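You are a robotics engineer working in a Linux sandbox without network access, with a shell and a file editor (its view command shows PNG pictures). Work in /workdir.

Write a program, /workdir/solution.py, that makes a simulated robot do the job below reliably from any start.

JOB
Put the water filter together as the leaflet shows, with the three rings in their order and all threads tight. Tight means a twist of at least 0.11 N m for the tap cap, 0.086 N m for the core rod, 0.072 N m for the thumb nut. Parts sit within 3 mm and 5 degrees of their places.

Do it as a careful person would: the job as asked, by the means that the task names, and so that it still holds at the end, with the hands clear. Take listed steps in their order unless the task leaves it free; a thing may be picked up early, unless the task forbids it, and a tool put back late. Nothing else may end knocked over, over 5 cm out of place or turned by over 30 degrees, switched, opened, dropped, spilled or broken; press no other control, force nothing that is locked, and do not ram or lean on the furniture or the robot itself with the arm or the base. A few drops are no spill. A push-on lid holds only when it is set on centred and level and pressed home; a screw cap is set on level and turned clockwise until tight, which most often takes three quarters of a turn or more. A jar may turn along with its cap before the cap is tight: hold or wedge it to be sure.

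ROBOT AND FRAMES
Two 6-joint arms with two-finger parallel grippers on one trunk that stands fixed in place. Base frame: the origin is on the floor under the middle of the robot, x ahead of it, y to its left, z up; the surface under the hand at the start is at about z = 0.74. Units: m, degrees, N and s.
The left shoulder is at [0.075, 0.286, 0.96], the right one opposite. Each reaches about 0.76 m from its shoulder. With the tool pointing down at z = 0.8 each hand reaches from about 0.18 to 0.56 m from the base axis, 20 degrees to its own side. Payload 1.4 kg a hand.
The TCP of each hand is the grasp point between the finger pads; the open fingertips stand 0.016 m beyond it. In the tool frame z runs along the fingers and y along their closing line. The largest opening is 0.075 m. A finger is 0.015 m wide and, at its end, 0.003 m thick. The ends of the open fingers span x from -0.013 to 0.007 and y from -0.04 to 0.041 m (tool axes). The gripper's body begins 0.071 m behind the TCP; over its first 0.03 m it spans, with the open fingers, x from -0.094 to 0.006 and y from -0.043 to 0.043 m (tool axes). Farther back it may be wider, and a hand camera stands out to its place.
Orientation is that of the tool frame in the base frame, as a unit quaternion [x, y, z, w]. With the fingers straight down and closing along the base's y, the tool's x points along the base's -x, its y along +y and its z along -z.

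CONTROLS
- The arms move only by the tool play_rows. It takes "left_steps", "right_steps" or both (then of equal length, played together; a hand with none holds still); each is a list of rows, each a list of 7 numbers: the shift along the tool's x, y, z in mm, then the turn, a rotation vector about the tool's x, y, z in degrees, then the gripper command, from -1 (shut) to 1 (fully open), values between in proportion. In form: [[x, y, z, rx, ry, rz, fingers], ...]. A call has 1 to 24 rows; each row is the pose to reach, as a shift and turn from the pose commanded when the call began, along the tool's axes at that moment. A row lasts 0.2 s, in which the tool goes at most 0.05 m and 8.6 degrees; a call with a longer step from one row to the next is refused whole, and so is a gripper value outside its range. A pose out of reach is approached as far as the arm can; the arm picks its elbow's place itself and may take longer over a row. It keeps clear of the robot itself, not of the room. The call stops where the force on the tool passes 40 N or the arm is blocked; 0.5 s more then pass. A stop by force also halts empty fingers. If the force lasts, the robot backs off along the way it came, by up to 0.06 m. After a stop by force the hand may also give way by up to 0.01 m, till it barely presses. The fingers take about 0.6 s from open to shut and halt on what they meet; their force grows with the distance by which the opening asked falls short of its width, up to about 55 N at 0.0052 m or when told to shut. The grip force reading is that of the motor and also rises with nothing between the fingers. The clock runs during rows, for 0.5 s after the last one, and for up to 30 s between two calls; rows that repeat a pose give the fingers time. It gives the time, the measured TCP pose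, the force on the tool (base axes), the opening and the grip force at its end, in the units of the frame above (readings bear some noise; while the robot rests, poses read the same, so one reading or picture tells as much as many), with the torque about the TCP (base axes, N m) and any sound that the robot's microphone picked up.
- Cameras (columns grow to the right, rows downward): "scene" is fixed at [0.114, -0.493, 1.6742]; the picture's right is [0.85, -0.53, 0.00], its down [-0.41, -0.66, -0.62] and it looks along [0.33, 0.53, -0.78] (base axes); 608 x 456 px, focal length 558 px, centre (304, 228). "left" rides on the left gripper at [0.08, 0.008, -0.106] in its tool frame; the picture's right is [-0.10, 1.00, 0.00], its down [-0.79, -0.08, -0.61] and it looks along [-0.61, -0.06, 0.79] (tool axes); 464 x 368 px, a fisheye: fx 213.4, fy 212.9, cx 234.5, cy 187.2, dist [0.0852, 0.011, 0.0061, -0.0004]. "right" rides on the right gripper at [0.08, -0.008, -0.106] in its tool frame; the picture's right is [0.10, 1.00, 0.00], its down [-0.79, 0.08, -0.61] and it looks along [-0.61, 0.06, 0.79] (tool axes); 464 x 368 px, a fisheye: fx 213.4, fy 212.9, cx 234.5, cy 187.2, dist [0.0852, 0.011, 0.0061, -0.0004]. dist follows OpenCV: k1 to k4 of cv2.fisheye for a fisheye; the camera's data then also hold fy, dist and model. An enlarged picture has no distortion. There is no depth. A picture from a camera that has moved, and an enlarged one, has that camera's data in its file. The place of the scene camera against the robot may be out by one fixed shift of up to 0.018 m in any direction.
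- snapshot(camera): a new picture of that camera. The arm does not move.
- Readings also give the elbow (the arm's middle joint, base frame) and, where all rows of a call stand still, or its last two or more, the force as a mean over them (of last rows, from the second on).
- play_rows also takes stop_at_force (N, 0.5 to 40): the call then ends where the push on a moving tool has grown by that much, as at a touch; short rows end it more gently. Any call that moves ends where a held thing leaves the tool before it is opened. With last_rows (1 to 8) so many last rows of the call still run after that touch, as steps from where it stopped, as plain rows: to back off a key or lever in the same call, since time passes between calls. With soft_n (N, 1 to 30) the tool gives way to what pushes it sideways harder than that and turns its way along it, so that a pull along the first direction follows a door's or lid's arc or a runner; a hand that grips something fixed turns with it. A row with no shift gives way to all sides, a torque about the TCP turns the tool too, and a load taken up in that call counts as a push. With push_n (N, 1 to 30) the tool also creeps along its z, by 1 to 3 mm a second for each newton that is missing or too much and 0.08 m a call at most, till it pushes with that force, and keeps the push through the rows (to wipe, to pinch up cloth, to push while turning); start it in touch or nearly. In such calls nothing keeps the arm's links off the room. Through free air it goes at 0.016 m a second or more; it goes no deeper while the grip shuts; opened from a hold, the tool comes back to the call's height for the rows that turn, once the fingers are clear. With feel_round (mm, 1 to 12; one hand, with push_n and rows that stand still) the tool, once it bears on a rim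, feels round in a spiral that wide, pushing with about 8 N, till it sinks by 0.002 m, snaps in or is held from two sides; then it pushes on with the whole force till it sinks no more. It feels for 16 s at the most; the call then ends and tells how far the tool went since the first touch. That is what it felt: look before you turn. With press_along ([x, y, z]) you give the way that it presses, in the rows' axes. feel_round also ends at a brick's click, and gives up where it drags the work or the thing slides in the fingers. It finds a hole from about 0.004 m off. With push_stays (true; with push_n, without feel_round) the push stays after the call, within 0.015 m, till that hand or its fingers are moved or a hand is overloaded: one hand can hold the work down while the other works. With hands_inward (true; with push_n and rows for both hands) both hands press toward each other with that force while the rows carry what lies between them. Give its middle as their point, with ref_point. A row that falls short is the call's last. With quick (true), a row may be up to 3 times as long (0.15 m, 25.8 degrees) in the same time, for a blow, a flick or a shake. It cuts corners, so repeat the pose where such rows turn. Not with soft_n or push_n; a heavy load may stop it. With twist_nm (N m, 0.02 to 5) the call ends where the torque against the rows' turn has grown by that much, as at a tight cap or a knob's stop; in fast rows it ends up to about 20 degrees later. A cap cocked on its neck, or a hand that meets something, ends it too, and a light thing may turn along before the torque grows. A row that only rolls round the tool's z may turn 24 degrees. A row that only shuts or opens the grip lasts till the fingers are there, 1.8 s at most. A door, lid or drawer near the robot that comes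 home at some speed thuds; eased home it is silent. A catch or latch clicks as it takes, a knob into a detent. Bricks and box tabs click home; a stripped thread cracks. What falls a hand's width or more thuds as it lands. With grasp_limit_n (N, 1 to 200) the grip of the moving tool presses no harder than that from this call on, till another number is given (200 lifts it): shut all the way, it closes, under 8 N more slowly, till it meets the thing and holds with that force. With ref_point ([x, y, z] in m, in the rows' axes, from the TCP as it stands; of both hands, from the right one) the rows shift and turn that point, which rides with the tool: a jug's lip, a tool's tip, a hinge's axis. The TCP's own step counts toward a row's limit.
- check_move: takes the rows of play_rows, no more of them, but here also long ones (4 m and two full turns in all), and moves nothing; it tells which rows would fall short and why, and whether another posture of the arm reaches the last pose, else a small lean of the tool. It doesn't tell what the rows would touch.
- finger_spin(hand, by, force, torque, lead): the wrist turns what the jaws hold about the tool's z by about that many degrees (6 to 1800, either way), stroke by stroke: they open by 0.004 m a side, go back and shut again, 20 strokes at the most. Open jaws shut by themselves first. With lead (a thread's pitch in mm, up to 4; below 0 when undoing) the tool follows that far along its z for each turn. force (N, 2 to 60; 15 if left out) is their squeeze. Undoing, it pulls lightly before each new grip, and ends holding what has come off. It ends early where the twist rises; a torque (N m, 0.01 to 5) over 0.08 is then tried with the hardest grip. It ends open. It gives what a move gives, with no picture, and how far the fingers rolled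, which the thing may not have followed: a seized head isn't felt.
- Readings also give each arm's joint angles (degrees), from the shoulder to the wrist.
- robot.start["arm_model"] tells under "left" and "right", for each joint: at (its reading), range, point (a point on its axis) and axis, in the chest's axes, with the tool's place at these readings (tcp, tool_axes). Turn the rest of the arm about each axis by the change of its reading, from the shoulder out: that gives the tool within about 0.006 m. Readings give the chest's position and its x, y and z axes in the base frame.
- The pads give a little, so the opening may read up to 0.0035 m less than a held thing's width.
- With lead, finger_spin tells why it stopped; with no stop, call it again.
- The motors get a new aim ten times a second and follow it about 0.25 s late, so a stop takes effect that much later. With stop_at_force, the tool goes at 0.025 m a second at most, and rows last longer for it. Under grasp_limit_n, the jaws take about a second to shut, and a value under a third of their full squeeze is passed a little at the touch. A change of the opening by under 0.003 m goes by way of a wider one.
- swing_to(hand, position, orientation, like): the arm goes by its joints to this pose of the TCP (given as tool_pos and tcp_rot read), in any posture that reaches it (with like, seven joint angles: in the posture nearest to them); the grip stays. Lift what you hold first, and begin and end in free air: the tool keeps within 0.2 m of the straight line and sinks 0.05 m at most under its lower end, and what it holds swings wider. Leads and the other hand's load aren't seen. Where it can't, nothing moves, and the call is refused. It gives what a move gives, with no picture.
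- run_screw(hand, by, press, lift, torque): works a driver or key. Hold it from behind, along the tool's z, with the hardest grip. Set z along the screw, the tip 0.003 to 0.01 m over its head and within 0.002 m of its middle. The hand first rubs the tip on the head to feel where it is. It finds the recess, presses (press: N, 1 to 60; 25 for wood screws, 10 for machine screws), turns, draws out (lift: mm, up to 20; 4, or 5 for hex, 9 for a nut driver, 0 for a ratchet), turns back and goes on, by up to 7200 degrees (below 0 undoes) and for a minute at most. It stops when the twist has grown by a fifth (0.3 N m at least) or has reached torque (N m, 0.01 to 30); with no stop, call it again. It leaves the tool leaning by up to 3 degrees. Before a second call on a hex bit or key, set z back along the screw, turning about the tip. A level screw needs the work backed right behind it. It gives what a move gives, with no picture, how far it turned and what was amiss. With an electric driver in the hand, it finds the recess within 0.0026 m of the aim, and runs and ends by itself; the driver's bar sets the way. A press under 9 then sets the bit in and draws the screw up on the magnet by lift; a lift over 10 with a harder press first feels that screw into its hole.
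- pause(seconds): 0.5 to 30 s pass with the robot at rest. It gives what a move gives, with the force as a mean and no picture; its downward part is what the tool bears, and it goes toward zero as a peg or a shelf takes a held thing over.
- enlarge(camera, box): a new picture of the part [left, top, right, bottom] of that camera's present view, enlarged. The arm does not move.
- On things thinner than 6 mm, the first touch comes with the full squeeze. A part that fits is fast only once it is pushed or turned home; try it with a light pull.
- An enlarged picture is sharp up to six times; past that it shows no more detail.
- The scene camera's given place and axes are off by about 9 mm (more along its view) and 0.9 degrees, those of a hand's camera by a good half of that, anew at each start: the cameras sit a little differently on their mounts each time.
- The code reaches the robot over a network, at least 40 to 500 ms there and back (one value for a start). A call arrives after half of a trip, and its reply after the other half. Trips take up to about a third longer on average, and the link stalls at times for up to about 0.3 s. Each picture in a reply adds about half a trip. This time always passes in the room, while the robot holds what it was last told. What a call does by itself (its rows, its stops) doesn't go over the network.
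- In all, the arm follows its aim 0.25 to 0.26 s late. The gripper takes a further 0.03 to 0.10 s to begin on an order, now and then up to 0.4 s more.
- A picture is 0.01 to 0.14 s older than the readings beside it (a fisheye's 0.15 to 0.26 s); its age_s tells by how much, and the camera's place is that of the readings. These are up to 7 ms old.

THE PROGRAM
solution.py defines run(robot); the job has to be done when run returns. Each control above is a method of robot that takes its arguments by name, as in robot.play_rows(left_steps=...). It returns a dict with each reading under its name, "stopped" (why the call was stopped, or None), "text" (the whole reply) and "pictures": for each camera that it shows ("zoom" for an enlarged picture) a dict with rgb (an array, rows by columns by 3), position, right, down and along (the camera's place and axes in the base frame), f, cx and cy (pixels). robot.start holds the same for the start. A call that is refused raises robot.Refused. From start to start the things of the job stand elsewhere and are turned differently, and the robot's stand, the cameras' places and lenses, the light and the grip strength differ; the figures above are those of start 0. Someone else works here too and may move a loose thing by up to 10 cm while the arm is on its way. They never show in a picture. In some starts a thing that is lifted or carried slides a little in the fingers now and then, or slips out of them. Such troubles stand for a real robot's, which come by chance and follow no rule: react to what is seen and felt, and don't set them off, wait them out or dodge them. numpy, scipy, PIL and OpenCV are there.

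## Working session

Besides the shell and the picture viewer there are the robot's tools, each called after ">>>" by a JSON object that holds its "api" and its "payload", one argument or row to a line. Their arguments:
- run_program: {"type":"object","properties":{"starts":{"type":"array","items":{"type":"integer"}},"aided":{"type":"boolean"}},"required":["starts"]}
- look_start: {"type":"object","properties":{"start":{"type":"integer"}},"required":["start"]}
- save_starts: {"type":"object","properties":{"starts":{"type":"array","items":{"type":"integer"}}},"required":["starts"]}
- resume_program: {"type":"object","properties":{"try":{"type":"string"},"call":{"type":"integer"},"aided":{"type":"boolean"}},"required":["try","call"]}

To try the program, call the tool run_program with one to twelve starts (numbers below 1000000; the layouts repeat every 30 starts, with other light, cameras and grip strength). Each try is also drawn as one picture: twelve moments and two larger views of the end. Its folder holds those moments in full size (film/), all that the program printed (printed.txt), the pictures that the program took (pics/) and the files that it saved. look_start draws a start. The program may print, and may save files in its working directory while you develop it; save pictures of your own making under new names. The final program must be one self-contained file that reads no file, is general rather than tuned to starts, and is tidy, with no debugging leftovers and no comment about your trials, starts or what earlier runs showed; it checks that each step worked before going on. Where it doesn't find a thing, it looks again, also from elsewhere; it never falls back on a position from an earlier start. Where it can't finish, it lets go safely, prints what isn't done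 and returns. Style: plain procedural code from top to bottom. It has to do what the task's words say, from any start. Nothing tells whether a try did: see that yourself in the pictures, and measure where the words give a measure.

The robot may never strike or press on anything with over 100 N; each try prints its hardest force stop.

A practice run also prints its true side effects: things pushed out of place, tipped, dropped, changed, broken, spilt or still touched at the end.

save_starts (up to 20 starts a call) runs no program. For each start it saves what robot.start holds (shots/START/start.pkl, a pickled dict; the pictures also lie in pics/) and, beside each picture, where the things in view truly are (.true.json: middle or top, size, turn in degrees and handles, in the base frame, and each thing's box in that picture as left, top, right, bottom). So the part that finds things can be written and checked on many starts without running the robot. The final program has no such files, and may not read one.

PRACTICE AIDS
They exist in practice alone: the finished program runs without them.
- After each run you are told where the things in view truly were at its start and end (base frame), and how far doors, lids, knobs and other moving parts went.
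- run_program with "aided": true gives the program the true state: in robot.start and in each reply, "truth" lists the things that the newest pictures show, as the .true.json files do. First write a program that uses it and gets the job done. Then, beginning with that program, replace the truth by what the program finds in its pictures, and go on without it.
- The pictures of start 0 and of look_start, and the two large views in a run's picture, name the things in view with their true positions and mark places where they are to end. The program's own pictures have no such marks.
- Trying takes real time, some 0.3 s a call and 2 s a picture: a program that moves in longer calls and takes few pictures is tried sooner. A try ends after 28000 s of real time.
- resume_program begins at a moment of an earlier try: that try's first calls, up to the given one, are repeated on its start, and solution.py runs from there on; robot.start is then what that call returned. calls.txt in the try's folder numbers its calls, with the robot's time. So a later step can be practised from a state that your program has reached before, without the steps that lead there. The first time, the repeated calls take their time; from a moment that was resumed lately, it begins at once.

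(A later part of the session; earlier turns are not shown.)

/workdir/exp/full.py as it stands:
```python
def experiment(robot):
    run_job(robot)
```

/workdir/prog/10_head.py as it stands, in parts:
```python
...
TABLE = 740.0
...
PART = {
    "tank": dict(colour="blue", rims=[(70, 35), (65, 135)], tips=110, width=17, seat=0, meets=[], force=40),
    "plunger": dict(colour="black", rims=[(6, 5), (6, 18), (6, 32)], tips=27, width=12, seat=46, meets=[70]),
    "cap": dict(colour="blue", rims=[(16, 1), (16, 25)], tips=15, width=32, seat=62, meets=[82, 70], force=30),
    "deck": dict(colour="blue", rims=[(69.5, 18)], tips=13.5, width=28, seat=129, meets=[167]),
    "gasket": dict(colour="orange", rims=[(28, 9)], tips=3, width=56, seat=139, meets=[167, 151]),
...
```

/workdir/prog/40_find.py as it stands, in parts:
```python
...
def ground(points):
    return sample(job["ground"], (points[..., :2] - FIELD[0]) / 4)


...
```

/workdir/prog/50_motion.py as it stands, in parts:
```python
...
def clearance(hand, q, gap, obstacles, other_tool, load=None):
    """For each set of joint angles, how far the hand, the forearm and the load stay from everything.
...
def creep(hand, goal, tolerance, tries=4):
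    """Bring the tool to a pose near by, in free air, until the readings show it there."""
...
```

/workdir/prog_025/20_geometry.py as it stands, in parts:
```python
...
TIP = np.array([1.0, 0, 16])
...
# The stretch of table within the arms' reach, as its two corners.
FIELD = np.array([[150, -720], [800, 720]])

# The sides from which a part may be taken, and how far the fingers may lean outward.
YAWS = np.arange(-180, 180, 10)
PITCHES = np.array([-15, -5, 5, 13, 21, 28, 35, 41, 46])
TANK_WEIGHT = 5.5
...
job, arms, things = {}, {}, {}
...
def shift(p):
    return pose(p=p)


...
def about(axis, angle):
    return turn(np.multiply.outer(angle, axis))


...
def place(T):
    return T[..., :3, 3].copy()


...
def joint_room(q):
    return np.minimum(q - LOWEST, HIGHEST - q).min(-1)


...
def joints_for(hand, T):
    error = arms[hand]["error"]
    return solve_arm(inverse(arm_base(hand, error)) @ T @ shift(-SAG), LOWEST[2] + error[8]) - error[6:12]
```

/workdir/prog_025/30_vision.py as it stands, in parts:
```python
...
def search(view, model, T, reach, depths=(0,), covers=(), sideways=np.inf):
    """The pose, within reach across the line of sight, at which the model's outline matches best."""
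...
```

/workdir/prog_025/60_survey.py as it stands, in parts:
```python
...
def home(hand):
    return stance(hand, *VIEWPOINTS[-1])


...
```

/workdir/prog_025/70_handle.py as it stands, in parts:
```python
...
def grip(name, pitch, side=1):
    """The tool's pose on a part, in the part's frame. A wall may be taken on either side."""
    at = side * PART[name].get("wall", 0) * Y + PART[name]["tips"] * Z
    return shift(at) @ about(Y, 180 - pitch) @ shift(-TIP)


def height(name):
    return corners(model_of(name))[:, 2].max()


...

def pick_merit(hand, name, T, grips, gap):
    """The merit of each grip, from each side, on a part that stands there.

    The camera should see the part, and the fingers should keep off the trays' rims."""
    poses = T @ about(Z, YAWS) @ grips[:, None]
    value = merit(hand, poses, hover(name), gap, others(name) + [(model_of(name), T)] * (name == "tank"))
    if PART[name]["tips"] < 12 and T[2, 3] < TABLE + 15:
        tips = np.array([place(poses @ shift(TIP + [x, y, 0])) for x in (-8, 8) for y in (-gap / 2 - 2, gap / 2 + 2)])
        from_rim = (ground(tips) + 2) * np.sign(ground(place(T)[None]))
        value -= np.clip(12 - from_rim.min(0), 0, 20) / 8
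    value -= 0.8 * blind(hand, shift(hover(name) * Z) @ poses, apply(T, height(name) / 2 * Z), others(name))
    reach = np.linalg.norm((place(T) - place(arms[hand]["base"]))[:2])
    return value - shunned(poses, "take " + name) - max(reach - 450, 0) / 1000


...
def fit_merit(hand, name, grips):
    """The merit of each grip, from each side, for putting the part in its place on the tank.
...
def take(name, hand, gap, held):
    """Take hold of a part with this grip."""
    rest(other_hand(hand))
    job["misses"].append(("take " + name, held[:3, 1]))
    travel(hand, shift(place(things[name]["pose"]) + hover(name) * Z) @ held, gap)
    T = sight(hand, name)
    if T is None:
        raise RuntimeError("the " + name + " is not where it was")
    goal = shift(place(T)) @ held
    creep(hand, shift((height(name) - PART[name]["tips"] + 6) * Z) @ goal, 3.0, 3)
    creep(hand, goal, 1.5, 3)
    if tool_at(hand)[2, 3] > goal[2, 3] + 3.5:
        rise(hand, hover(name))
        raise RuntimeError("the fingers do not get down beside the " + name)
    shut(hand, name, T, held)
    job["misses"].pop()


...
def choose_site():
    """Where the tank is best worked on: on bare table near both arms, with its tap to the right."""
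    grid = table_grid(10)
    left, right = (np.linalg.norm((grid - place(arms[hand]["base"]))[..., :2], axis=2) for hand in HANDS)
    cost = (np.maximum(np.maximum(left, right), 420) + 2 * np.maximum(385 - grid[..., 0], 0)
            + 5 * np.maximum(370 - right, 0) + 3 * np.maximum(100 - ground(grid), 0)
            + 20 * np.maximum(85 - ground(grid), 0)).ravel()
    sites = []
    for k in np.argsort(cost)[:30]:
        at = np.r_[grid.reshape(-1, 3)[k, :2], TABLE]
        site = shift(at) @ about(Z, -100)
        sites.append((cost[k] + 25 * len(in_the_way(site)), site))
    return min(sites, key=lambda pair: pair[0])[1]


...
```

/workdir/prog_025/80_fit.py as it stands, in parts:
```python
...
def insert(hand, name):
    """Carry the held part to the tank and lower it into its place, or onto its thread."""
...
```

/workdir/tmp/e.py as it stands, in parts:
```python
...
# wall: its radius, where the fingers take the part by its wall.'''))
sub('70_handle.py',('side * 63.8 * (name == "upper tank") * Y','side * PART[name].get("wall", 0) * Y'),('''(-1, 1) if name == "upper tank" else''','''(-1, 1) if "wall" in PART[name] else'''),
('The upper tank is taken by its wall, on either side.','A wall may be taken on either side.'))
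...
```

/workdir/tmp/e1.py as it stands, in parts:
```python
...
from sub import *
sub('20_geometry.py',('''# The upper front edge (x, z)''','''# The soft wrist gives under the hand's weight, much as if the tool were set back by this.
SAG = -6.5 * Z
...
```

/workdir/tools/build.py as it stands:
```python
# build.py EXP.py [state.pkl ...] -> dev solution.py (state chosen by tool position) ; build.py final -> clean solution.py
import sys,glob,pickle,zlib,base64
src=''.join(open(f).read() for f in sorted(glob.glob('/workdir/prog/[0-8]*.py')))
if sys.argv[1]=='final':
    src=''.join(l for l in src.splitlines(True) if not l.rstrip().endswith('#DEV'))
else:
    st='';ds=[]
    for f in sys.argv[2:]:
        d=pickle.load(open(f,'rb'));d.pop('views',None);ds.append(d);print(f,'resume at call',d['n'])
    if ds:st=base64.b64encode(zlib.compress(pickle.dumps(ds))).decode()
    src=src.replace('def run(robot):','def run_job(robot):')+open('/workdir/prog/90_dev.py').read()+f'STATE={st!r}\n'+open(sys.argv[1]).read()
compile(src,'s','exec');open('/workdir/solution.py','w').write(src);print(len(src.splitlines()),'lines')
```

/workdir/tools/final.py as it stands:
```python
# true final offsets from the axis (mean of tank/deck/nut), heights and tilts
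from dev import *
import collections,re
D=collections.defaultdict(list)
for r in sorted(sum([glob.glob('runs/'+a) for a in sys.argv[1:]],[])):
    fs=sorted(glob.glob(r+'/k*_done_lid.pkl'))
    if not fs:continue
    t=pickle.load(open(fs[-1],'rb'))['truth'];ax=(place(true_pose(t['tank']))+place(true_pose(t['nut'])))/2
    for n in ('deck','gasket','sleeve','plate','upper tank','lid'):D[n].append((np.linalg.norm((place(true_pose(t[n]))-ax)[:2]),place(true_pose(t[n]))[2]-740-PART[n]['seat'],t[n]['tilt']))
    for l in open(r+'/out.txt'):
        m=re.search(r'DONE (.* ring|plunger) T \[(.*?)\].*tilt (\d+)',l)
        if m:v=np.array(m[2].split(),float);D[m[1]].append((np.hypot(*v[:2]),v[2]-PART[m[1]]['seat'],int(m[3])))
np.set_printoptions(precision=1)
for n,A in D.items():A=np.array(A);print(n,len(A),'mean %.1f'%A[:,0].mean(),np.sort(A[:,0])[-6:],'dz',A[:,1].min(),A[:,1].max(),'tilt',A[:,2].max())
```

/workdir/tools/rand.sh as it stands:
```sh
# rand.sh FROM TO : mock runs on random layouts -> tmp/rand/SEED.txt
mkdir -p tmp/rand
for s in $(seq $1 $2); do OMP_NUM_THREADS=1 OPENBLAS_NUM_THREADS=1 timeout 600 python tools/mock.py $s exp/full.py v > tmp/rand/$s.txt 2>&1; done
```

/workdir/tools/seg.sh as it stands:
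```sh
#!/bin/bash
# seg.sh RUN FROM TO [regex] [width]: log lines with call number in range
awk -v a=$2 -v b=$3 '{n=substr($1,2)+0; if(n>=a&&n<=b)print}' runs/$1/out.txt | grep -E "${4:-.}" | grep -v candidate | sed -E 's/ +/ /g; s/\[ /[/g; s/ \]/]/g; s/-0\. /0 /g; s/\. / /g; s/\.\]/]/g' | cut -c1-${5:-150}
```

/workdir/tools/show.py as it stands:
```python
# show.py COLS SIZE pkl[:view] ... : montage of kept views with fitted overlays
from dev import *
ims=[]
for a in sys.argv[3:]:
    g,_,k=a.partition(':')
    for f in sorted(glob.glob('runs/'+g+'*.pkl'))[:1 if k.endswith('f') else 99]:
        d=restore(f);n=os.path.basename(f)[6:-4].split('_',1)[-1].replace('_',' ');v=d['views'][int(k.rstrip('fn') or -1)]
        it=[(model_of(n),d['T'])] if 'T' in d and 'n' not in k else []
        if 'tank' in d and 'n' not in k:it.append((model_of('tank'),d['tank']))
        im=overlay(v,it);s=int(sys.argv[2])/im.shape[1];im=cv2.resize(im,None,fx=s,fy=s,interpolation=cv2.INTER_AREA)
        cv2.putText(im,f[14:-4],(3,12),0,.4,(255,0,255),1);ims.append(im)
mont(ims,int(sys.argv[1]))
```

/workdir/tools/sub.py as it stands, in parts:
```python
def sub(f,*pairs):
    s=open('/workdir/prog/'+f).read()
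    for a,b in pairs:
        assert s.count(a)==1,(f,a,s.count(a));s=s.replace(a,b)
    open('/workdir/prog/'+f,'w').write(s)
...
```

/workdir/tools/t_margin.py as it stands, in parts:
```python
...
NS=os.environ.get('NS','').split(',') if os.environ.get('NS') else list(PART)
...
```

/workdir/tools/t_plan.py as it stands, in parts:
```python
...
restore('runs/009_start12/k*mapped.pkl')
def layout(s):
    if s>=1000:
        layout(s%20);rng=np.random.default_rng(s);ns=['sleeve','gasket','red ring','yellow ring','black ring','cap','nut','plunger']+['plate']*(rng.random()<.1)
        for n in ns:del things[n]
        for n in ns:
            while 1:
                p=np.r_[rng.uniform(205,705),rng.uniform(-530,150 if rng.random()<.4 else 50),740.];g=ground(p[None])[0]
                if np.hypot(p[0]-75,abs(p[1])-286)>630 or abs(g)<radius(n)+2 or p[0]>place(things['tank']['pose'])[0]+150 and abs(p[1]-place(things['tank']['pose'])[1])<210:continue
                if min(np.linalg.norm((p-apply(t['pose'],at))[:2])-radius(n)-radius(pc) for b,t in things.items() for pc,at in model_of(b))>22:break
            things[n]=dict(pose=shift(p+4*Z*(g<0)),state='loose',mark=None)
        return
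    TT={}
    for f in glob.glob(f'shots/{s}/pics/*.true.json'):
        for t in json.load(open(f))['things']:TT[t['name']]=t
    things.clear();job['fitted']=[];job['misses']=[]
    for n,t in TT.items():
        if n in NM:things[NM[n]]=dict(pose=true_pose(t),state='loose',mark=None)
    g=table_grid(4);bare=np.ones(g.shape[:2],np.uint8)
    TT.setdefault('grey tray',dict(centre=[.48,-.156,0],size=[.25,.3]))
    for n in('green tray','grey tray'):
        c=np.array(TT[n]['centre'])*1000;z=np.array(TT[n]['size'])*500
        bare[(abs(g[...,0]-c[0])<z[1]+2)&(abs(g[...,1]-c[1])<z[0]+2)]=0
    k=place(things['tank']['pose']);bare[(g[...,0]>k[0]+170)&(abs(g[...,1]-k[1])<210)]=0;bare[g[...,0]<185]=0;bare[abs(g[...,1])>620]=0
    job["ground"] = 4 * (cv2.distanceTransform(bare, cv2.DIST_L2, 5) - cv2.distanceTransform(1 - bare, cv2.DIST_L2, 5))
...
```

```bash
cd /workdir && python tools/final.py '02[2345]_*'; bash tools/seg.sh 025_start139 735 795 'TROUBLE|pressed|above|lower|DONE|sits|see tank' 150 | tail -32; cat > tmp/t14.py <<'E'
import sys;sys.path.insert(0,'tools')
from dev import *
import re,collections
D=collections.defaultdict(list)
def vec(l,k):return np.array(re.findall(r'\[([^\]]*)\]',l)[k].split(),float)
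for r in sorted(glob.glob('runs/02[345]_*')):
    p=None
    for l in open(r+'/out.txt'):
        if ' pressed ' in l:p=l
        if ' sits ' in l and p:
            n=re.search(r'sits ([a-z ]+) \[',l)[1]
            try:D[n].append([*vec(p,1),*vec(p,2),*vec(l,1),*vec(l,3)])
            except Exception:pass
            p=None
for n,A in D.items():
    A=np.array(A);N=lambda a:np.linalg.norm(a,axis=1);q=[50,90,100]
    print(f'{n:11}',len(A),'bel',np.percentile(N(A[:,:2]),q),'true@press',np.percentile(N(A[:,3:5]),q),'bel-true',np.percentile(N(A[:,:2]-A[:,3:5]),q),'release',np.percentile(N(A[:,9:11]-A[:,3:5]),q),'sits-true',np.percentile(N(A[:,6:8]-A[:,9:11]),q),'sits',np.percentile(N(A[:,6:8]),q))
E
python tmp/t14.py
```

```text
deck 40 mean 0.9 [1.3 1.3 1.4 1.4 1.5 1.7] dz 0.0 0.0 tilt 0.0
gasket 40 mean 1.4 [2.1 2.1 2.2 2.3 2.4 2.5] dz 0.0 0.0 tilt 0.0
sleeve 40 mean 1.3 [1.8 1.9 1.9 2.  2.1 2.2] dz 0.0 0.0 tilt 0.0
plate 40 mean 0.9 [1.2 1.2 1.3 1.4 1.4 1.5] dz 0.0 0.0 tilt 0.0
upper tank 40 mean 1.0 [1.8 1.9 2.  2.1 2.1 2.1] dz 0.0 0.0 tilt 0.0
lid 40 mean 1.5 [2.2 2.2 2.3 2.6 2.6 3.3] dz 0.0 0.0 tilt 0.0
plunger 40 mean 0.6 [0.9 0.9 0.9 1.2 1.3 1.4] dz 0.0 0.0 tilt 0.0
red ring 40 mean 0.8 [1.1 1.3 1.3 1.4 1.5 1.5] dz 0.0 0.0 tilt 0.0
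yellow ring 40 mean 0.8 [1.3 1.3 1.4 1.5 1.5 1.7] dz 0.0 0.0 tilt 0.0
black ring 40 mean 0.7 [1.1 1.2 1.3 1.3 1.3 1.3] dz 0.0 0.0 tilt 0.0
[736 845] see tank [-0.4 0.2 -0.9] [-0.2 -0.6] -106.08 0.63
[738 848] DONE nut T [-0.4 0 222] rel 232 tilt 0 tank [387 73] -20/0
[750 866] see tank [0.3 1.2 -1.6] [0 -0] -109.64 0.63
[753 872] lower 154 [-2.6 -2.2 154.5] T [-2.3 -0.7 152] rel 244 tilt 1 tank [387 73] -20/0
[755 872] see tank [-0.4 -0.2 -0] [0 -0.1] -109.97 0.54
[759 876] above (0, 0) [-0.5 -4.2 148.6] T [-0.3 -3.2 148] rel 245 tilt 0 tank [387 73] -20/0 skid 0.78 -0.11
[760 877] lower 140 [-0.1 0.1 142.4] T [-0.4 0 142] rel 245 tilt 0 tank [387 73] -20/0
[761 878] lower 139.0 [-0.4 -0.6 139.9] T [-0.4 0 139] rel 244 tilt 0 tank [387 73] -20/0
[762 879] pressed [-0.5 -0.7 139.1] T [-0.4 0 139] rel 244 tilt 0 tank [387 73] -20/0
[766 881] see tank [-0.6 0.4 -1.8] [0 0.2] -110.33 0.53
[766 881] sits upper tank [0.1 -1.4 1.3] [0 -0.1] 0.58 1.0 T [-0.4 0 139] rel 244 tilt 0 tank [387 73] -20/0
[766 881] DONE upper tank T [-0.4 0 139] rel 244 tilt 0 tank [387 73] -20/0
[775 894] see tank [-0.1 -0.5 0.5] [-0.1 -0.1] -109.84 0.56
[779 896] see tank [0.5 -0.8 -1.3] [-0.1 0.5] -109.81 0.38
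[779 896] see tank [0.6 -0.7 -1.7] [-0.1 0.5] -109.75 0.38
[779 896] see tank [1.5 0.1 -3.6] [0.2 0.5] -109.13 0.39
[783 901] above (0, 0) [0 0.5 258.8] T [-0.5 3.2 255] rel 270 tilt 1 tank [387 73] -20/0 skid 0.3 -0.19
[784 902] lower 250 [-0.8 -0.3 251.9] T [-2 1.5 250] rel 270 tilt 0 tank [387 73] -20/0
[785 903] pressed [-0.8 -0.4 251.9] T [-1.4 2.8 250] rel 270 tilt 0 tank [387 73] -20/0
[790 907] see tank [0.1 0.9 -0] [-0.2 -0.1] -110.91 0.52
[790 907] see tank [0 0.9 -0] [-0.2 -0.1] -110.91 0.52
[790 907] see tank [0.1 0.9 -0] [-0.2 -0.1] -110.91 0.52
[790 907] sits lid [-0.3 2.3 -0.3] [-0.1 0.1] 0.65 0.91 T [-2.4 2.5 250] rel 270 tilt 0 tank [387 73] -20/0
[790 907] DONE lid T [-2.4 2.5 250] rel 270 tilt 0 tank [387 73] -20/0
plunger     34 bel [0.71 1.23 2.97] true@press [0.63 1.27 1.32] bel-true [1.01 1.62 2.44] release [0.   1.02 1.44] sits-true [0.83 1.42 1.89] sits [0.6  0.85 1.27]
deck        35 bel [0.81 1.27 1.62] true@press [0.85 1.22 1.7 ] bel-true [0.82 1.64 2.28] release [0.   0.78 1.44] sits-true [0.73 1.01 1.3 ] sits [0.71 1.02 1.2 ]
gasket      34 bel [0.73 1.27 1.7 ] true@press [0.89 1.45 1.8 ] bel-true [1.   1.67 2.69] release [0.   1.04 1.08] sits-true [0.72 1.16 1.92] sits [0.58 0.84 3.18]
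red ring    34 bel [0.64 1.29 1.78] true@press [0.78 1.24 1.48] bel-true [0.93 1.71 2.66] release [0.   0.   1.08] sits-true [0.95 1.71 2.13] sits [0.92 1.5  2.31]
yellow ring 34 bel [0.83 1.47 2.19] true@press [0.66 1.45 2.05] bel-true [1.05 2.11 2.48] release [0.   1.02 1.44] sits-true [0.92 1.97 2.44] sits [0.79 1.69 2.62]
black ring  34 bel [0.5  1.39 2.5 ] true@press [0.78 1.29 1.35] bel-true [1.21 2.03 2.78] release [0.   0.98 1.04] sits-true [1.12 2.05 2.41] sits [1.01 1.76 2.16]
sleeve      34 bel [0.67 1.36 1.86] true@press [1.09 1.75 2.19] bel-true [1.02 1.71 2.02] release [0.   1.01 1.04] sits-true [1.19 2.82 3.14] sits [0.78 1.62 1.89]
plate       34 bel [0.71 1.07 3.35] true@press [1.   1.34 1.51] bel-true [1.14 1.99 3.2 ] release [0.   0.   1.02] sits-true [1.1  2.14 2.64] sits [0.82 1.22 1.52]
upper tank  33 bel [1.1  1.64 2.48] true@press [1.   1.93 2.12] bel-true [1.08 2.41 3.13] release [0.   0.   1.02] sits-true [0.78 1.6  2.72] sits [0.81 1.35 2.21]
lid         34 bel [0.74 1.4  1.5 ] true@press [1.34 2.15 3.13] bel-true [1.35 2.12 3.26] release [0.   1.04 1.4 ] sits-true [1.53 2.78 6.32] sits [1.32 2.82 4.96]
```

```bash
cd /workdir && cat > tmp/t15.py <<'E'
import sys;sys.path.insert(0,'tools')
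from dev import *
import re,collections
D=collections.defaultdict(list)
def vec(l,k):return np.array(re.findall(r'\[([^\]]*)\]',l)[k].split(),float)
for r in sorted(glob.glob('runs/02[2345]_*')):
    C=collections.Counter()
    for l in open(r+'/out.txt'):
        if ' line up ' in l:n=re.search(r'line up ([a-z ]+) in hand',l)[1];C[n]+=1;sc=0
        if 'see tank' in l:sc=max(sc,float(l.split()[-1])) if 'sc' in dir() else 0
        if ' seen ' in l and ' T ' in l and C[n]<3:
            D[n,C[n]].append([*(vec(l,2)-vec(l,1)),sc,int(r[14:])])
for n,A in sorted(D.items()):
    A=np.array(A);N=np.linalg.norm(A[:,:2],axis=1);i=np.argsort(-N)[:3]
    print(n,len(A),np.percentile(N,[50,90]),[(round(float(N[k]),1),float(A[k,3]),int(A[k,4])) for k in i],'score',np.percentile(A[:,3],[0,10,50]))
E
python tmp/t15.py; ls runs/025_start139/*lid*; python tools/show.py 4 400 '025_start139/k0775_line_lid:0' '025_start139/k0775_line_lid:1' '025_start139/k0779_line_lid:0' '025_start139/k0779_line_lid:1'
```

```text
('black ring', 1) 43 [1.12 1.92] [(2.7, 0.61, 36), (2.4, 0.68, 103), (2.2, 0.63, 122)] score [0.46 0.51 0.61]
('black ring', 2) 43 [1.03 2.28] [(3.0, 0.69, 103), (3.0, 0.52, 69), (2.6, 0.66, 70)] score [0.47 0.55 0.63]
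('cap', 1) 45 [1.24 1.79] [(2.2, 0.59, 32), (2.1, 0.49, 69), (1.9, 0.59, 97)] score [0.47 0.51 0.56]
('cap', 2) 46 [1.28 1.81] [(2.5, 0.52, 69), (2.2, 0.67, 71), (2.2, 0.63, 63)] score [0.4  0.53 0.61]
('deck', 1) 46 [0.58 1.03] [(1.6, 0.57, 79), (1.4, 0.53, 94), (1.2, 0.52, 104)] score [0.5  0.54 0.58]
('deck', 2) 46 [0.66 1.03] [(1.3, 0.51, 104), (1.2, 0.66, 71), (1.1, 0.57, 61)] score [0.47 0.52 0.57]
('gasket', 1) 45 [0.81 1.29] [(2.0, 0.61, 79), (1.4, 0.69, 90), (1.4, 0.7, 68)] score [0.58 0.6  0.65]
('gasket', 2) 45 [0.67 1.07] [(1.9, 0.54, 79), (1.2, 0.69, 90), (1.2, 0.66, 125)] score [0.46 0.55 0.65]
('lid', 1) 40 [1.07 2.51] [(4.3, 0.59, 79), (3.6, 0.61, 127), (3.0, 0.6, 97)] score [0.39 0.51 0.55]
('lid', 2) 40 [1.17 2.22] [(2.7, 0.39, 139), (2.4, 0.52, 70), (2.2, 0.48, 69)] score [0.39 0.49 0.54]
('nut', 1) 42 [1.33 2.59] [(7.6, 0.66, 106), (4.1, 0.68, 79), (3.8, 0.52, 104)] score [0.52 0.65 0.69]
('nut', 2) 42 [1.11 1.8 ] [(6.8, 0.62, 106), (2.4, 0.52, 104), (2.2, 0.72, 97)] score [0.52 0.62 0.69]
('plate', 1) 42 [1.6  2.19] [(4.8, 0.57, 79), (4.4, 0.59, 97), (3.2, 0.58, 127)] score [0.5  0.54 0.56]
('plate', 2) 42 [1.35 1.79] [(2.9, 0.63, 97), (2.2, 0.59, 68), (2.2, 0.39, 71)] score [0.39 0.52 0.57]
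('plunger', 1) 47 [0.98 1.71] [(224.4, 0.53, 41), (3.4, 0.55, 90), (2.3, 0.55, 44)] score [0.41 0.51 0.56]
('plunger', 2) 47 [0.91 1.43] [(215.4, 0.53, 41), (5.1, 0.59, 36), (2.6, 0.56, 90)] score [0.43 0.49 0.55]
('red ring', 1) 44 [1.05 1.72] [(2.2, 0.7, 97), (2.1, 0.64, 36), (2.0, 0.67, 79)] score [0.44 0.52 0.65]
('red ring', 2) 44 [0.85 1.8 ] [(2.7, 0.66, 36), (2.1, 0.71, 97), (1.9, 0.66, 37)] score [0.53 0.6  0.67]
('rod', 1) 45 [1.12 1.84] [(2.2, 0.74, 127), (2.0, 0.65, 62), (1.9, 0.76, 104)] score [0.51 0.65 0.71]
('rod', 2) 45 [1.2  2.02] [(3.5, 0.7, 32), (3.0, 0.54, 62), (2.7, 0.74, 122)] score [0.54 0.66 0.7 ]
('sleeve', 1) 43 [1.08 2.13] [(2.9, 0.53, 36), (2.5, 0.53, 63), (2.3, 0.54, 61)] score [0.5  0.53 0.59]
('sleeve', 2) 43 [0.92 1.43] [(2.0, 0.66, 48), (1.9, 0.68, 125), (1.6, 0.63, 75)] score [0.5  0.56 0.65]
('upper tank', 1) 41 [ 3.18 12.26] [(17.4, 0.64, 123), (14.9, 0.53, 93), (14.1, 0.64, 127)] score [0.47 0.54 0.61]
('upper tank', 2) 41 [1.72 3.16] [(7.3, 0.55, 34), (4.0, 0.54, 36), (3.9, 0.52, 62)] score [0.42 0.47 0.54]
('yellow ring', 1) 43 [1.12 2.01] [(3.7, 0.51, 61), (2.7, 0.52, 122), (2.2, 0.59, 63)] score [0.48 0.53 0.62]
('yellow ring', 2) 43 [1.03 2.37] [(2.8, 0.69, 70), (2.8, 0.62, 43), (2.7, 0.7, 127)] score [0.49 0.53 0.64]
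runs/025_start139/k0768_sight_lid.pkl
runs/025_start139/k0775_line_lid.pkl
runs/025_start139/k0779_line_lid.pkl
runs/025_start139/k0790_done_lid.pkl
```

View /workdir/tmp/m.png

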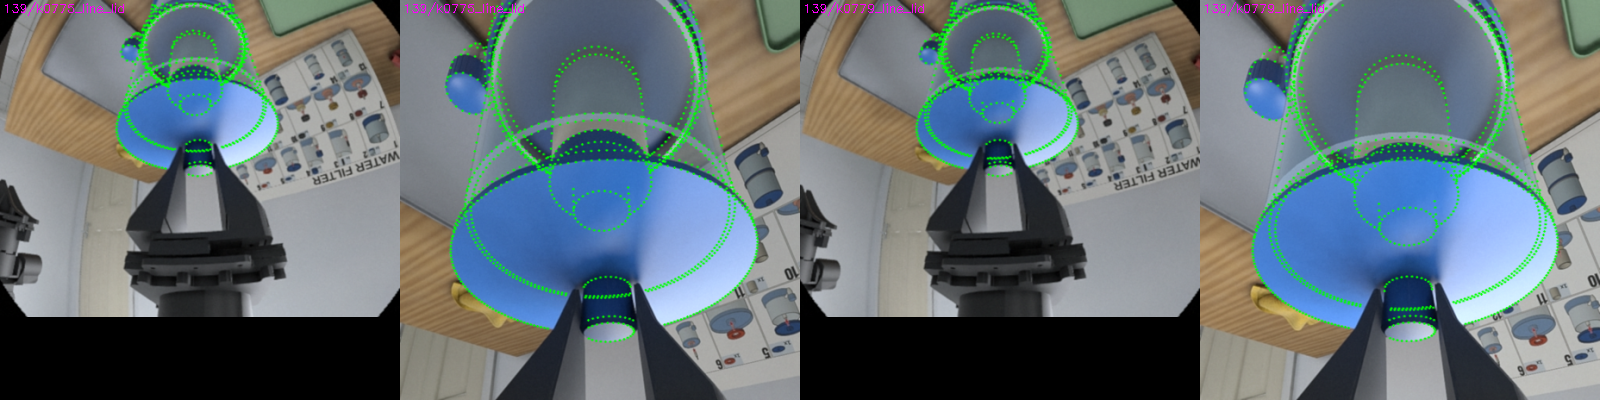

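```bash
cd /workdir && python - <<'E'
import sys;sys.path.insert(0,'tools')
from sub import *
sub('70_handle.py',('''def pick_merit(hand, name, T, grips, gap):''','''def from_rim(T, poses, gap):
    """For each tool pose, how far the fingertips keep from the trays' rims, on the side where the part stands."""
    tips = np.array([place(poses @ shift(TIP + [x, y, 0])) for x in (-8, 8) for y in (-gap / 2 - 2, gap / 2 + 2)])
    return ((ground(tips) + 2) * np.sign(ground(place(T)[None]))).min(0)


def tops_rim(name, T):
    """Whether the part stands on a tray and is tall enough to be taken above the rim."""
    return ground(place(T)[None])[0] < 0 and height(name) > RIM + 6


def pick_merit(hand, name, T, grips, gap):'''),
('''    if PART[name]["tips"] < 12 and T[2, 3] < TABLE + 15:
        tips = np.array([place(poses @ shift(TIP + [x, y, 0])) for x in (-8, 8) for y in (-gap / 2 - 2, gap / 2 + 2)])
        from_rim = (ground(tips) + 2) * np.sign(ground(place(T)[None]))
        value -= np.clip(12 - from_rim.min(0), 0, 20) / 8
''','''    if PART[name]["tips"] < RIM and T[2, 3] < TABLE + 15:
        value -= np.clip(12 - from_rim(T, poses, gap), 0, 6 if tops_rim(name, T) else 20) / 8
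'''),
('''    creep(hand, shift((height(name) - PART[name]["tips"] + 6) * Z) @ goal, 3.0, 3)
''','''    creep(hand, shift((height(name) - PART[name]["tips"] + 6) * Z) @ goal, 3.0, 3)
    if T[2, 3] < TABLE + 15 and tops_rim(name, T) and from_rim(T, goal, gap) < 8:
        goal = shift(max(RIM - PART[name]["tips"], 0) * Z) @ goal
'''))
sub('20_geometry.py',('''FIELD = np.array([[150, -720], [800, 720]])
''','''FIELD = np.array([[150, -720], [800, 720]])
# How high above a tray's floor the fingertips are clear of its rim.
RIM = 12
'''))
E
timeout 560 bash tools/rand.sh 1001 1035 & timeout 560 bash tools/rand.sh 1036 1070; wait
cat > tools/rand_sum.sh <<'E'
ls tmp/rand | wc -l; echo unfinished $(grep -L "DONE lid" tmp/rand/*.txt); grep -E "TROUBLE|Error|Stopped|not at rest" tmp/rand/*.txt | cut -c1-120 | awk -F: '{c[$1]++; if(c[$1]<3)print}'; grep "DONE lid" tmp/rand/*.txt | sed 's/:\[/ /' | sort -k2 -n | tail -4
E
bash tools/rand_sum.sh
```

```text
71
unfinished tmp/rand/1009.txt tmp/rand/1035.txt tmp/rand/1048.txt tmp/rand/1070.txt
tmp/rand/1009.txt:[541 860] TROUBLE no hand can fit the upper tank
tmp/rand/1009.txt:[553 877] TROUBLE no hand can fit the upper tank
tmp/rand/1048.txt:[283 460] TROUBLE the red ring is out of reach
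tmp/rand/1048.txt:[283 460] TROUBLE the red ring is out of reach
tmp/rand/1068.txt 585 939] DONE lid 
tmp/rand/1020.txt 588 954] DONE lid 
tmp/rand/1002.txt 593 943] DONE lid 
tmp/rand/1019.txt 603 958] DONE lid 
```

```bash
cd /workdir; tail -2 tmp/rand/1035.txt tmp/rand/1070.txt | cut -c1-150; grep -E "site|grip upper|park|TROUBLE" tmp/rand/1009.txt | head -12 | cut -c1-150;  grep -E "site|grip red|park|TROUBLE" tmp/rand/1048.txt | head -8| cut -c1-150; cat > tmp/t16.py <<'E'
import sys;sys.path.insert(0,'tools')
from t_plan import *
for s in(1009,1048):
    layout(s);print({n:place(t['pose'])[:2].round().tolist() for n,t in things.items()})
E
python tmp/t16.py; grep -c "tight way" tmp/rand/*.txt | grep -v ":0" | wc -l;  grep -h "tight way" tmp/rand/*.txt | sort -k5 -n | head -5
```

```text
[0 0] site [ 460. -120.  740.] []
[0 0]   park cap right [ 420. -550.  740.]
[527 838]   grip upper tank -7.627025108250611 left 22.5 pitch, yaw, side, ahead 21 -20 -1 -10.0
[527 838]   grip upper tank 4.372931640094062 left 22.5 pitch, yaw, side, ahead 21 -20 -1 1.9999567483446714
[527 838]   park upper tank left [470. 440. 740.]
[541 860]   grip upper tank -7.620043250211864 left 22.5 pitch, yaw, side, ahead 21 10 -1 -10.0
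[541 860] TROUBLE no hand can fit the upper tank
[541 860]   grip upper tank -7.620043250211864 left 22.5 pitch, yaw, side, ahead 21 10 -1 -10.0
[541 860]   grip upper tank 4.379913498132807 left 22.5 pitch, yaw, side, ahead 21 10 -1 1.9999567483446714
[541 860]   park upper tank left [470. 440. 740.]
[553 877]   grip upper tank -7.620043251602939 left 22.5 pitch, yaw, side, ahead 21 10 -1 -10.0
[553 877] TROUBLE no hand can fit the upper tank
[0 0] site [380. -20. 740.] ['plunger']
[0 0]   park plunger right [ 320. -540.  740.]
[283 460]   grip red ring -7.6202020273086 right 63 pitch, yaw, side, ahead 21 -180 1 1.9997979726914012
[283 460]   grip red ring -7.3203191678879085 right 63 pitch, yaw, side, ahead 21 -180 1 2.299680832112092
[283 460] TROUBLE the red ring is out of reach
[283 460]   grip red ring -7.6202020273086 right 63 pitch, yaw, side, ahead 21 -180 1 1.9997979726914012
[283 460]   grip red ring -7.3203191678879085 right 63 pitch, yaw, side, ahead 21 -180 1 2.299680832112092
[283 460] TROUBLE the red ring is out of reach
{'tank': [503.0, -133.0], 'deck': [358.0, 60.0], 'upper tank': [509.0, 215.0], 'lid': [508.0, 59.0], 'rod': [535.0, -433.0], 'sleeve': [368.0, -339.0], 'gasket': [618.0, -204.0], 'red ring': [454.0, -426.0], 'yellow ring': [341.0, -101.0], 'black ring': [366.0, -259.0], 'cap': [631.0, -33.0], 'nut': [241.0, -303.0], 'plunger': [457.0, -363.0], 'plate': [262.0, -167.0]}
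{'tank': [502.0, -32.0], 'deck': [370.0, 164.0], 'plate': [404.0, 316.0], 'upper tank': [522.0, 319.0], 'lid': [520.0, 163.0], 'rod': [535.0, -333.0], 'sleeve': [264.0, -403.0], 'gasket': [564.0, -513.0], 'red ring': [216.0, -303.0], 'yellow ring': [253.0, -14.0], 'black ring': [429.0, -159.0], 'cap': [381.0, -433.0], 'nut': [462.0, -318.0], 'plunger': [348.0, -37.0]}
27
[178 277]    tight way -5.414853586498422 [40.   14.52]
[365 586]    tight way -3.2028845866093647 [18.34 25.12]
[307 488]    tight way -3.2005658959208887 [17.24 16.66]
[147 223]    tight way -2.9029353905515265 [15.71 17.94]
[301 477]    tight way -2.8598604398495606 [21.95  8.  ]tail: option used in invalid context -- 2
```

```bash
cd /workdir && tail -n1 tmp/rand/1035.txt | cut -c1-100; cat > tmp/t17.py <<'E'
import sys;sys.path.insert(0,'tools')
from t_plan import *
layout(0);job['ground']=0*job['ground']+100
for n in list(things):
    if n!='tank':del things[n]
for n in('red ring','gasket','plunger','sleeve'):
    print(n)
    for x in(200,210,220,230):
        row=[]
        for y in range(-380,-200,20):
            v=pick_merit('right',n,shift([x,y,740.]),grip(n,PITCHES),PART[n]['width']+11);i,k=np.unravel_index(v.argmax(),v.shape)
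            row.append(f'{v.max():4.1f}/{PITCHES[i]:3}/{YAWS[k]:4}' if v.max()>-5 else '      -      ')
        print(x,*row)
g=grip('red ring',np.arange(-35,50,10));P=shift([216,-303,740.])@about(Z,YAWS)@g[:,None];q=joints_for('right',np.array([shift(z*Z)@P for z in(0,17,35)]))
np.set_printoptions(precision=0,linewidth=250)
print(joint_room(q).min(0)[:,6:31].astype(int));print(clearance('right',q,55,[],home('left')).min(0)[:,6:31].astype(int))
E
python tmp/t17.py
```

```text
[533 849] DONE lid 
red ring
200       -             -             -             -             -             -             -             -        1.1/-15/   0
210  2.0/-15/  10  1.3/-15/  20       -             -             -             -        1.1/-15/ -20  1.7/-15/ -10  2.0/-15/   0
220  2.0/-15/ -20  2.0/-15/  20  1.9/-15/  30  1.7/-15/ -40  1.7/-15/ -30  1.9/-15/ -30  2.0/-15/ -20  2.0/-15/   0  2.0/-15/  30
230  2.0/-15/ -20  2.0/-15/ -20  2.0/-15/ -30  2.0/-15/ -30  2.0/-15/ -20  2.0/-15/  40  2.0/-15/   0  2.0/-15/  20  2.0/-15/  30
gasket
200       -             -             -             -             -             -             -             -             -      
210  1.9/-15/  10       -             -             -             -             -             -        1.5/-15/ -10  2.0/-15/   0
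220  2.0/-15/ -20  2.0/-15/  20  1.6/-15/  30  1.2/-15/ -30  1.6/-15/ -30  1.6/-15/ -20  2.0/-15/ -20  2.0/-15/   0  2.0/-15/  20
230  2.0/-15/ -20  2.0/-15/ -20  2.0/-15/ -30  2.0/-15/ -30  2.0/-15/ -20  2.0/-15/  40  2.0/-15/   0  2.0/-15/  20  2.0/-15/  30
plunger
200       -             -             -             -             -             -             -             -        1.3/-15/   0
210  2.0/-15/ -50  1.8/-15/ -50  1.7/-15/ -50  1.8/-15/ -50  1.7/-15/ -50  1.7/-15/ -40  1.8/-15/ -30  2.0/-15/ -10  2.0/-15/   0
220  2.0/-15/ -20  2.0/-15/ -40  2.0/-15/ -40  2.0/-15/ -40  2.0/-15/ -40  2.0/-15/ -30  2.0/-15/ -20  2.0/-15/   0  2.0/-15/  30
230  2.0/-15/ -20  2.0/-15/ -20  2.0/-15/ -30  2.0/-15/ -30  2.0/-15/ -20  2.0/-15/ -10  2.0/-15/   0  2.0/-15/  20  2.0/-15/  30
sleeve
200       -             -             -             -             -             -             -             -        1.2/-15/   0
210  2.0/-15/  10  1.2/-15/  20       -             -             -             -             -        1.7/-15/ -10  2.0/-15/   0
220  2.0/-15/ -20  2.0/-15/  20  1.7/-15/  30  1.4/-15/ -30  1.7/-15/ -30  1.7/-15/ -20  2.0/-15/ -20  2.0/-15/   0  2.0/-15/  30
230  2.0/-15/ -20  2.0/-15/ -10  2.0/-15/  10  2.0/-15/ -30  2.0/-15/ -20  2.0/-15/ -10  2.0/-15/   0  2.0/-15/  20  2.0/-15/  30
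[[  8  14  20  26  31  35  37  34  32  30  29  28  28  28  29  30  32  35  38  34  30  25  19  13   7]
 [  4  10  15  19  24  28  31  35  37  38  37  37  36  37  37  39  37  34  31  27  23  19  14   9   3]
 [  2   6  10  14  18  21  24  26  28  30  31  32  32  32  31  30  28  26  23  20  17  13  10   6   1]
 [  2   5   8  10  12  15  17  18  20  21  22  22  22  22  22  21  20  18  16  14  12  10   7   5   2]
 [  4   6   7   8   9  10  10  11  12  12  12  13  13  12  12  12  11  11  10   9   9   8   7   6   5]
 [ -6   3   8   8   7   6   5   4   4   3   3   3   3   3   3   3   4   5   5   6   7   8   9   7  -2]
 [-17  -7   1   9   7   4   2   0  -2  -4  -5  -6  -6  -6  -5  -3  -2   0   2   5   7  10   5  -3 -12]
 [-26 -19 -10   0   9   5   1  -3  -7 -11 -14 -15 -16 -15 -13 -10  -6  -2   1   6  10   3  -6 -14 -22]
 [-35 -29 -22 -14  -5   5   2  -3 -10 -16 -22 -25 -25 -25 -21 -15  -9  -2   3   9   0  -9 -17 -24 -30]]
[[-52 -53 -45 -26 -10  -2  -1  -1  -1  -1  -1  -1  -1  -1  -1  -1  -1  -1  -2  -5 -14 -27 -46 -53 -52]
 [-46 -35 -28 -22 -14  -7  -1   0   1   4   8  10  10  10   9   4   0  -2  -4  -9 -17 -22 -28 -35 -46]
 [-37 -28 -28 -22 -17 -12  -6  -1   0   1  -5 -11 -14 -14 -11  -7   0  -3  -7 -14 -20 -22 -28 -29 -37]
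 [-29 -28 -28 -22 -20 -17 -13  -7  -2 -14 -26 -30 -30 -30 -30 -24 -12  -8 -14 -19 -22 -22 -28 -28 -31]
 [-28 -28 -28 -22 -22 -22 -19 -16 -16 -25 -30 -30 -30 -30 -30 -30 -18 -16 -21 -22 -22 -22 -28 -28 -28]
 [-23 -22 -22 -22 -22 -26 -30 -30 -30 -30 -30 -30 -30 -30 -30 -30 -30 -30 -30 -30 -22 -22 -22 -23 -24]
 [-22 -22 -22 -22 -22 -30 -30 -31 -37 -41 -44 -46 -47 -46 -44 -40 -36 -30 -30 -30 -24 -22 -22 -22 -22]
 [-22 -22 -22 -22 -23 -30 -33 -44 -55 -65 -73 -78 -78 -77 -71 -63 -53 -42 -30 -30 -26 -22 -22 -22 -22]
 [-19 -20 -21 -22 -24 -30 -33 -50 -67 -78 -78 -78 -78 -78 -78 -78 -64 -47 -30 -30 -27 -22 -19 -17 -16]]
```

```bash
cd /workdir && python - <<'E'
import sys;sys.path.insert(0,'tools')
from sub import *
sub('20_geometry.py',('[-15, -5, 5, 13','[-25, -15, -5, 5, 13'))
s=open('tools/t_plan.py').read()
s=s.replace("def layout(s):","def layout(s,d=(0,0)):").replace("layout(s%20);rng=np.random.default_rng(s);","rng=np.random.default_rng(s);layout(s%20);s>=2000 and layout(s%20,(rng.uniform(-10,30),rng.choice([-180,-130,-130,80,130])-place(things['tank']['pose'])[1]));")
s=s.replace("    things.clear();","    TT.setdefault('grey tray',dict(centre=[.48,-.156,0],size=[.25,.3]))\n    for t in TT.values():t['centre']=np.add(t['centre'],[d[0]/1e3,d[1]/1e3,0])\n    things.clear();")
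open('tools/t_plan.py','w').write(s)
E
cat > tmp/t18.py <<'E'
import sys;sys.path.insert(0,'tools')
from t_plan import *
layout(0)
for n in list(things):
    if n!='tank':del things[n]
names=list(PART)[1:]
for h,ns,ys in(('left',['deck','plate','upper tank','lid'],range(-200,-60,20)),('right',['rod','sleeve','nut','cap'],range(60,200,20))):
  print(h,list(ys))
  for x in(340,360,380,400,420,440,460,480):
    row=[]
    for n in ns:
        job['fitted']=names[:names.index(n)]
        for y in ys:
            things['tank']['pose']=shift([x,y,740.])@about(Z,-100)
            v=max(fit_merit(h,n,grip(n,PITCHES,s)).max() for s in((-1,1) if n=='upper tank' else (1,)));row.append(f'{v:3.1f}' if v>0 else ' - ')
        row.append('|')
    print(x,*row)
E
python tmp/t18.py
```

```text
left [-200, -180, -160, -140, -120, -100, -80]
340 2.0 2.0 2.0 2.0 2.0 2.0 2.0 | 2.0 2.0 2.0 2.0 2.0 2.0 2.0 |  -   -  2.0 2.0 2.0 2.0 2.0 | 2.0 2.0 2.0 2.0 2.0 2.0 2.0 |
360 2.0 2.0 2.0 2.0 2.0 2.0 2.0 | 2.0 2.0 2.0 2.0 2.0 2.0 2.0 |  -   -  1.7 2.0 2.0 2.0 2.0 | 1.6 2.0 2.0 2.0 2.0 2.0 2.0 |
380 2.0 2.0 2.0 2.0 2.0 2.0 2.0 | 2.0 2.0 2.0 2.0 2.0 2.0 2.0 |  -   -   -  1.9 2.0 2.0 2.0 |  -  1.9 2.0 2.0 2.0 2.0 2.0 |
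400 2.0 2.0 2.0 2.0 2.0 2.0 2.0 | 2.0 2.0 2.0 2.0 2.0 2.0 2.0 |  -   -   -  1.5 2.0 2.0 2.0 |  -   -  2.0 2.0 2.0 2.0 2.0 |
420 2.0 2.0 2.0 2.0 2.0 2.0 2.0 | 1.6 2.0 2.0 2.0 2.0 2.0 2.0 |  -   -   -   -  1.6 2.0 2.0 |  -   -  1.6 2.0 2.0 2.0 2.0 |
440 2.0 2.0 2.0 2.0 2.0 2.0 2.0 |  -  1.8 2.0 2.0 2.0 2.0 2.0 |  -   -   -   -   -  1.7 2.0 |  -   -   -  1.7 2.0 2.0 2.0 |
460 1.8 2.0 2.0 2.0 2.0 2.0 2.0 |  -   -  1.9 2.0 2.0 2.0 2.0 |  -   -   -   -   -   -  1.7 |  -   -   -   -  1.8 2.0 2.0 |
480  -  1.9 2.0 2.0 2.0 2.0 2.0 |  -   -   -  1.9 2.0 2.0 2.0 |  -   -   -   -   -   -   -  |  -   -   -   -   -  1.8 2.0 |
right [60, 80, 100, 120, 140, 160, 180]
340 1.7 1.7 1.7 1.6 1.6 1.6 1.5 | 2.0 2.0 2.0 2.0 2.0 2.0 2.0 | 1.7 1.6 1.6 1.6 1.5 1.5 1.2 | 1.5 1.5 1.5 1.5 1.5 1.5 1.5 |
360 1.7 1.7 1.7 1.6 1.6 1.5 1.5 | 2.0 2.0 2.0 2.0 2.0 2.0 2.0 | 1.7 1.6 1.6 1.5 1.2 1.2 0.8 | 1.6 1.6 1.6 1.6 1.6 1.6 1.7 |
380 1.7 1.7 1.7 1.6 1.5 1.5 1.2 | 2.0 2.0 2.0 2.0 2.0 2.0 1.9 | 1.6 1.6 1.6 1.5 1.2 0.8 0.2 | 1.7 1.7 1.7 1.7 1.7 1.7 1.7 |
400 1.7 1.6 1.6 1.6 1.5 1.2 1.2 | 2.0 2.0 2.0 2.0 2.0 2.0  -  | 1.6 1.6 1.5 1.5 1.2 0.7  -  | 1.7 1.7 1.7 1.7 1.7 1.7 1.7 |
420 1.6 1.6 1.6 1.5 1.5 1.2 0.8 | 2.0 2.0 2.0 2.0 2.0 1.6  -  | 1.5 1.5 1.2 1.2 0.8  -   -  | 1.7 1.7 1.7 1.7 1.7 1.6 1.6 |
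440 1.6 1.5 1.5 1.5 1.2 1.2 0.4 | 2.0 2.0 2.0 2.0 1.7  -   -  | 1.5 1.2 1.2 0.8 0.0  -   -  | 1.7 1.7 1.6 1.6 1.6 1.6 1.6 |
460 1.6 1.5 1.2 1.2 0.8 0.6  -  | 2.0 2.0 2.0 1.8  -   -   -  | 1.2 1.2 0.8 0.1  -   -   -  | 1.6 1.6 1.6 1.6 1.6 1.6 1.6 |
480 1.5 1.5 1.2 0.8 0.6  -   -  | 2.0 2.0 1.8  -   -   -   -  | 1.2 0.8 0.0  -   -   -   -  | 1.6 1.6 1.6 1.6 1.6 1.5 1.5 |
```

```bash
cd /workdir && python - <<'E'
import sys;sys.path.insert(0,'tools')
from sub import *
sub('70_handle.py',('''    cost = (np.maximum(np.maximum(left, right), 420) + 2 * np.maximum(385 - grid[..., 0], 0)
''','''    cost = (np.interp(np.maximum(left, right), [420, 540, 1000], [0, 120, 3000]) + 2 * np.maximum(385 - grid[..., 0], 0)
'''))
E
rm tmp/rand/*; timeout 560 bash tools/rand.sh 2001 2032 & timeout 560 bash tools/rand.sh 2033 2062;  bash tools/rand.sh 1009 1009; bash tools/rand.sh 1048 1048; wait; bash tools/rand_sum.sh
```

```text
64
unfinished tmp/rand/2003.txt tmp/rand/2007.txt tmp/rand/2017.txt tmp/rand/2027.txt
tmp/rand/2003.txt:[340 538] TROUBLE the black ring is out of reach
tmp/rand/2003.txt:[340 538] TROUBLE the black ring is out of reach
tmp/rand/2007.txt:[528 849] TROUBLE no hand can fit the upper tank
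tmp/rand/2007.txt:[540 866] TROUBLE no hand can fit the upper tank
tmp/rand/2017.txt:[533 850] TROUBLE no hand can fit the upper tank
tmp/rand/2017.txt:[545 867] TROUBLE no hand can fit the upper tank
tmp/rand/2027.txt:[526 851] TROUBLE no hand can fit the upper tank
tmp/rand/2027.txt:[538 868] TROUBLE no hand can fit the upper tank
tmp/rand/2040.txt 637 990] DONE lid 
tmp/rand/2023.txt 640 994] DONE lid 
tmp/rand/2032.txt 643 1018] DONE lid 
tmp/rand/2052.txt 707 1078] DONE lid 
```

```bash
cd /workdir && for s in 2003 2007 2017 2027; do grep -E "site|park" tmp/rand/$s.txt | head -3 | cut -c1-100; done; grep -h site tmp/rand/*.txt | sed 's/.*site \[//; s/740.*//' | sort -k2 -n | tr '\n' ';'; sed -i 's/(1009,1048)/(2003,2007)/' tmp/t16.py; python tmp/t16.py
```

```text
[0 0] site [400. 120. 740.] []
[0 0] site [ 400. -150.  740.] ['yellow ring']
[0 0]   park yellow ring right [280.  90. 740.]
[332 529]   park black ring right [ 280. -570.  740.]
[0 0] site [ 400. -160.  740.] ['plunger']
[0 0]   park plunger right [ 280. -570.  740.]
[13 21]   park black ring right [260. -30. 740.]
[0 0] site [ 400. -150.  740.] ['sleeve', 'plate']
[0 0]   park sleeve right [260. -10. 740.]
[12 19]   park plate right [ 270. -410.  740.]
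 400. -170.  ; 400. -170.  ; 400. -160.  ; 400. -160.  ; 400. -160.  ; 400. -160.  ; 400. -160.  ; 400. -160.  ; 400. -160.  ; 400. -160.  ; 400. -160.  ; 400. -150.  ; 400. -150.  ; 400. -150.  ; 390. -130.  ; 390. -130.  ; 390. -130.  ; 390. -130.  ; 390. -120.  ; 390. -120.  ; 390. -120.  ; 390. -120.  ; 390. -120.  ; 390. -120.  ; 390. -120.  ; 390. -120.  ; 390. -120.  ; 390. -120.  ; 390. -120.  ; 390. -120.  ; 390. -120.  ; 390. -120.  ; 390. -120.  ; 390. -120.  ; 400. -120.  ; 400. -120.  ; 400. -120.  ; 400. -110.  ;380. -20. ;280.  30. ;390.  70. ;390.  70. ;390.  70. ;390.  70. ;390.  70. ;390.  70. ;390.  80. ;390.  80. ;390.  80. ;390.  80. ;390.  80. ;390.  80. ;390.  80. ;410.  80. ;430.  80. ;380.  90. ;390.  90. ;390.  90. ;390. 120. ;390. 120. ;390. 120. ;400. 120. ;400. 120. ;380. 130. ;{'tank': [508.0, 130.0], 'deck': [362.0, 318.0], 'plate': [357.0, 499.0], 'upper tank': [512.0, 474.0], 'lid': [512.0, 318.0], 'rod': [537.0, -182.0], 'sleeve': [307.0, -349.0], 'gasket': [560.0, -443.0], 'red ring': [381.0, -190.0], 'yellow ring': [479.0, -317.0], 'black ring': [208.0, -378.0], 'cap': [656.0, -149.0], 'nut': [322.0, -4.0], 'plunger': [410.0, -513.0]}
{'tank': [576.0, -180.0], 'deck': [430.0, 18.0], 'plate': [446.0, 166.0], 'upper tank': [592.0, 169.0], 'lid': [580.0, 18.0], 'rod': [605.0, -482.0], 'sleeve': [317.0, -420.0], 'gasket': [594.0, -338.0], 'red ring': [234.0, -22.0], 'yellow ring': [331.0, -178.0], 'black ring': [225.0, -432.0], 'cap': [387.0, -488.0], 'nut': [281.0, -479.0], 'plunger': [277.0, 8.0]}
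```

```bash
cd /workdir && grep -l "site \[280" tmp/rand/*; grep -H -E "TROUBLE the fingers have lost|not seen in the fingers" runs/02*/out.txt | awk -F: '{c[$1]++; if(c[$1]<2)print}' | cut -c1-130; bash tools/seg.sh 022_start41 40 75 'plunger|TROUBLE' 170 | head -12
python tools/build.py exp/full.py; rm -rf prog_025; cp -r prog prog_026
```

```text
tmp/rand/2002.txt
runs/020_start13/out.txt:[388 587] TRIAL FAILED the cap is not seen in the fingers
runs/020_start3/out.txt:[318 501] TROUBLE the red ring is not seen in the fingers
runs/020_start6/out.txt:[160 231] TROUBLE the cap is not seen in the fingers
runs/021_start0/out.txt:[275 315] TROUBLE the fingers have lost the cap
runs/021_start19/out.txt:[654 883] TROUBLE the fingers have lost the sleeve
runs/021_start6/out.txt:[295 308] TROUBLE the fingers have lost the gasket
runs/022_start30/out.txt:[662 889] TROUBLE the nut is not seen in the fingers
runs/022_start37/out.txt:[397 516] TROUBLE the fingers have lost the yellow ring
runs/023_start68/out.txt:[736 879] TROUBLE the fingers have lost the lid
runs/023_start75/out.txt:[453 512] TROUBLE the fingers have lost the yellow ring
runs/024_start90/out.txt:[50 73] TROUBLE the fingers have lost the gasket
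[65 110] TROUBLE the tank is not where it was set down
[65 110] grip plunger 4.37 right 31 pitch, yaw, side, ahead 21 -30 1 1.99
1941 lines
```

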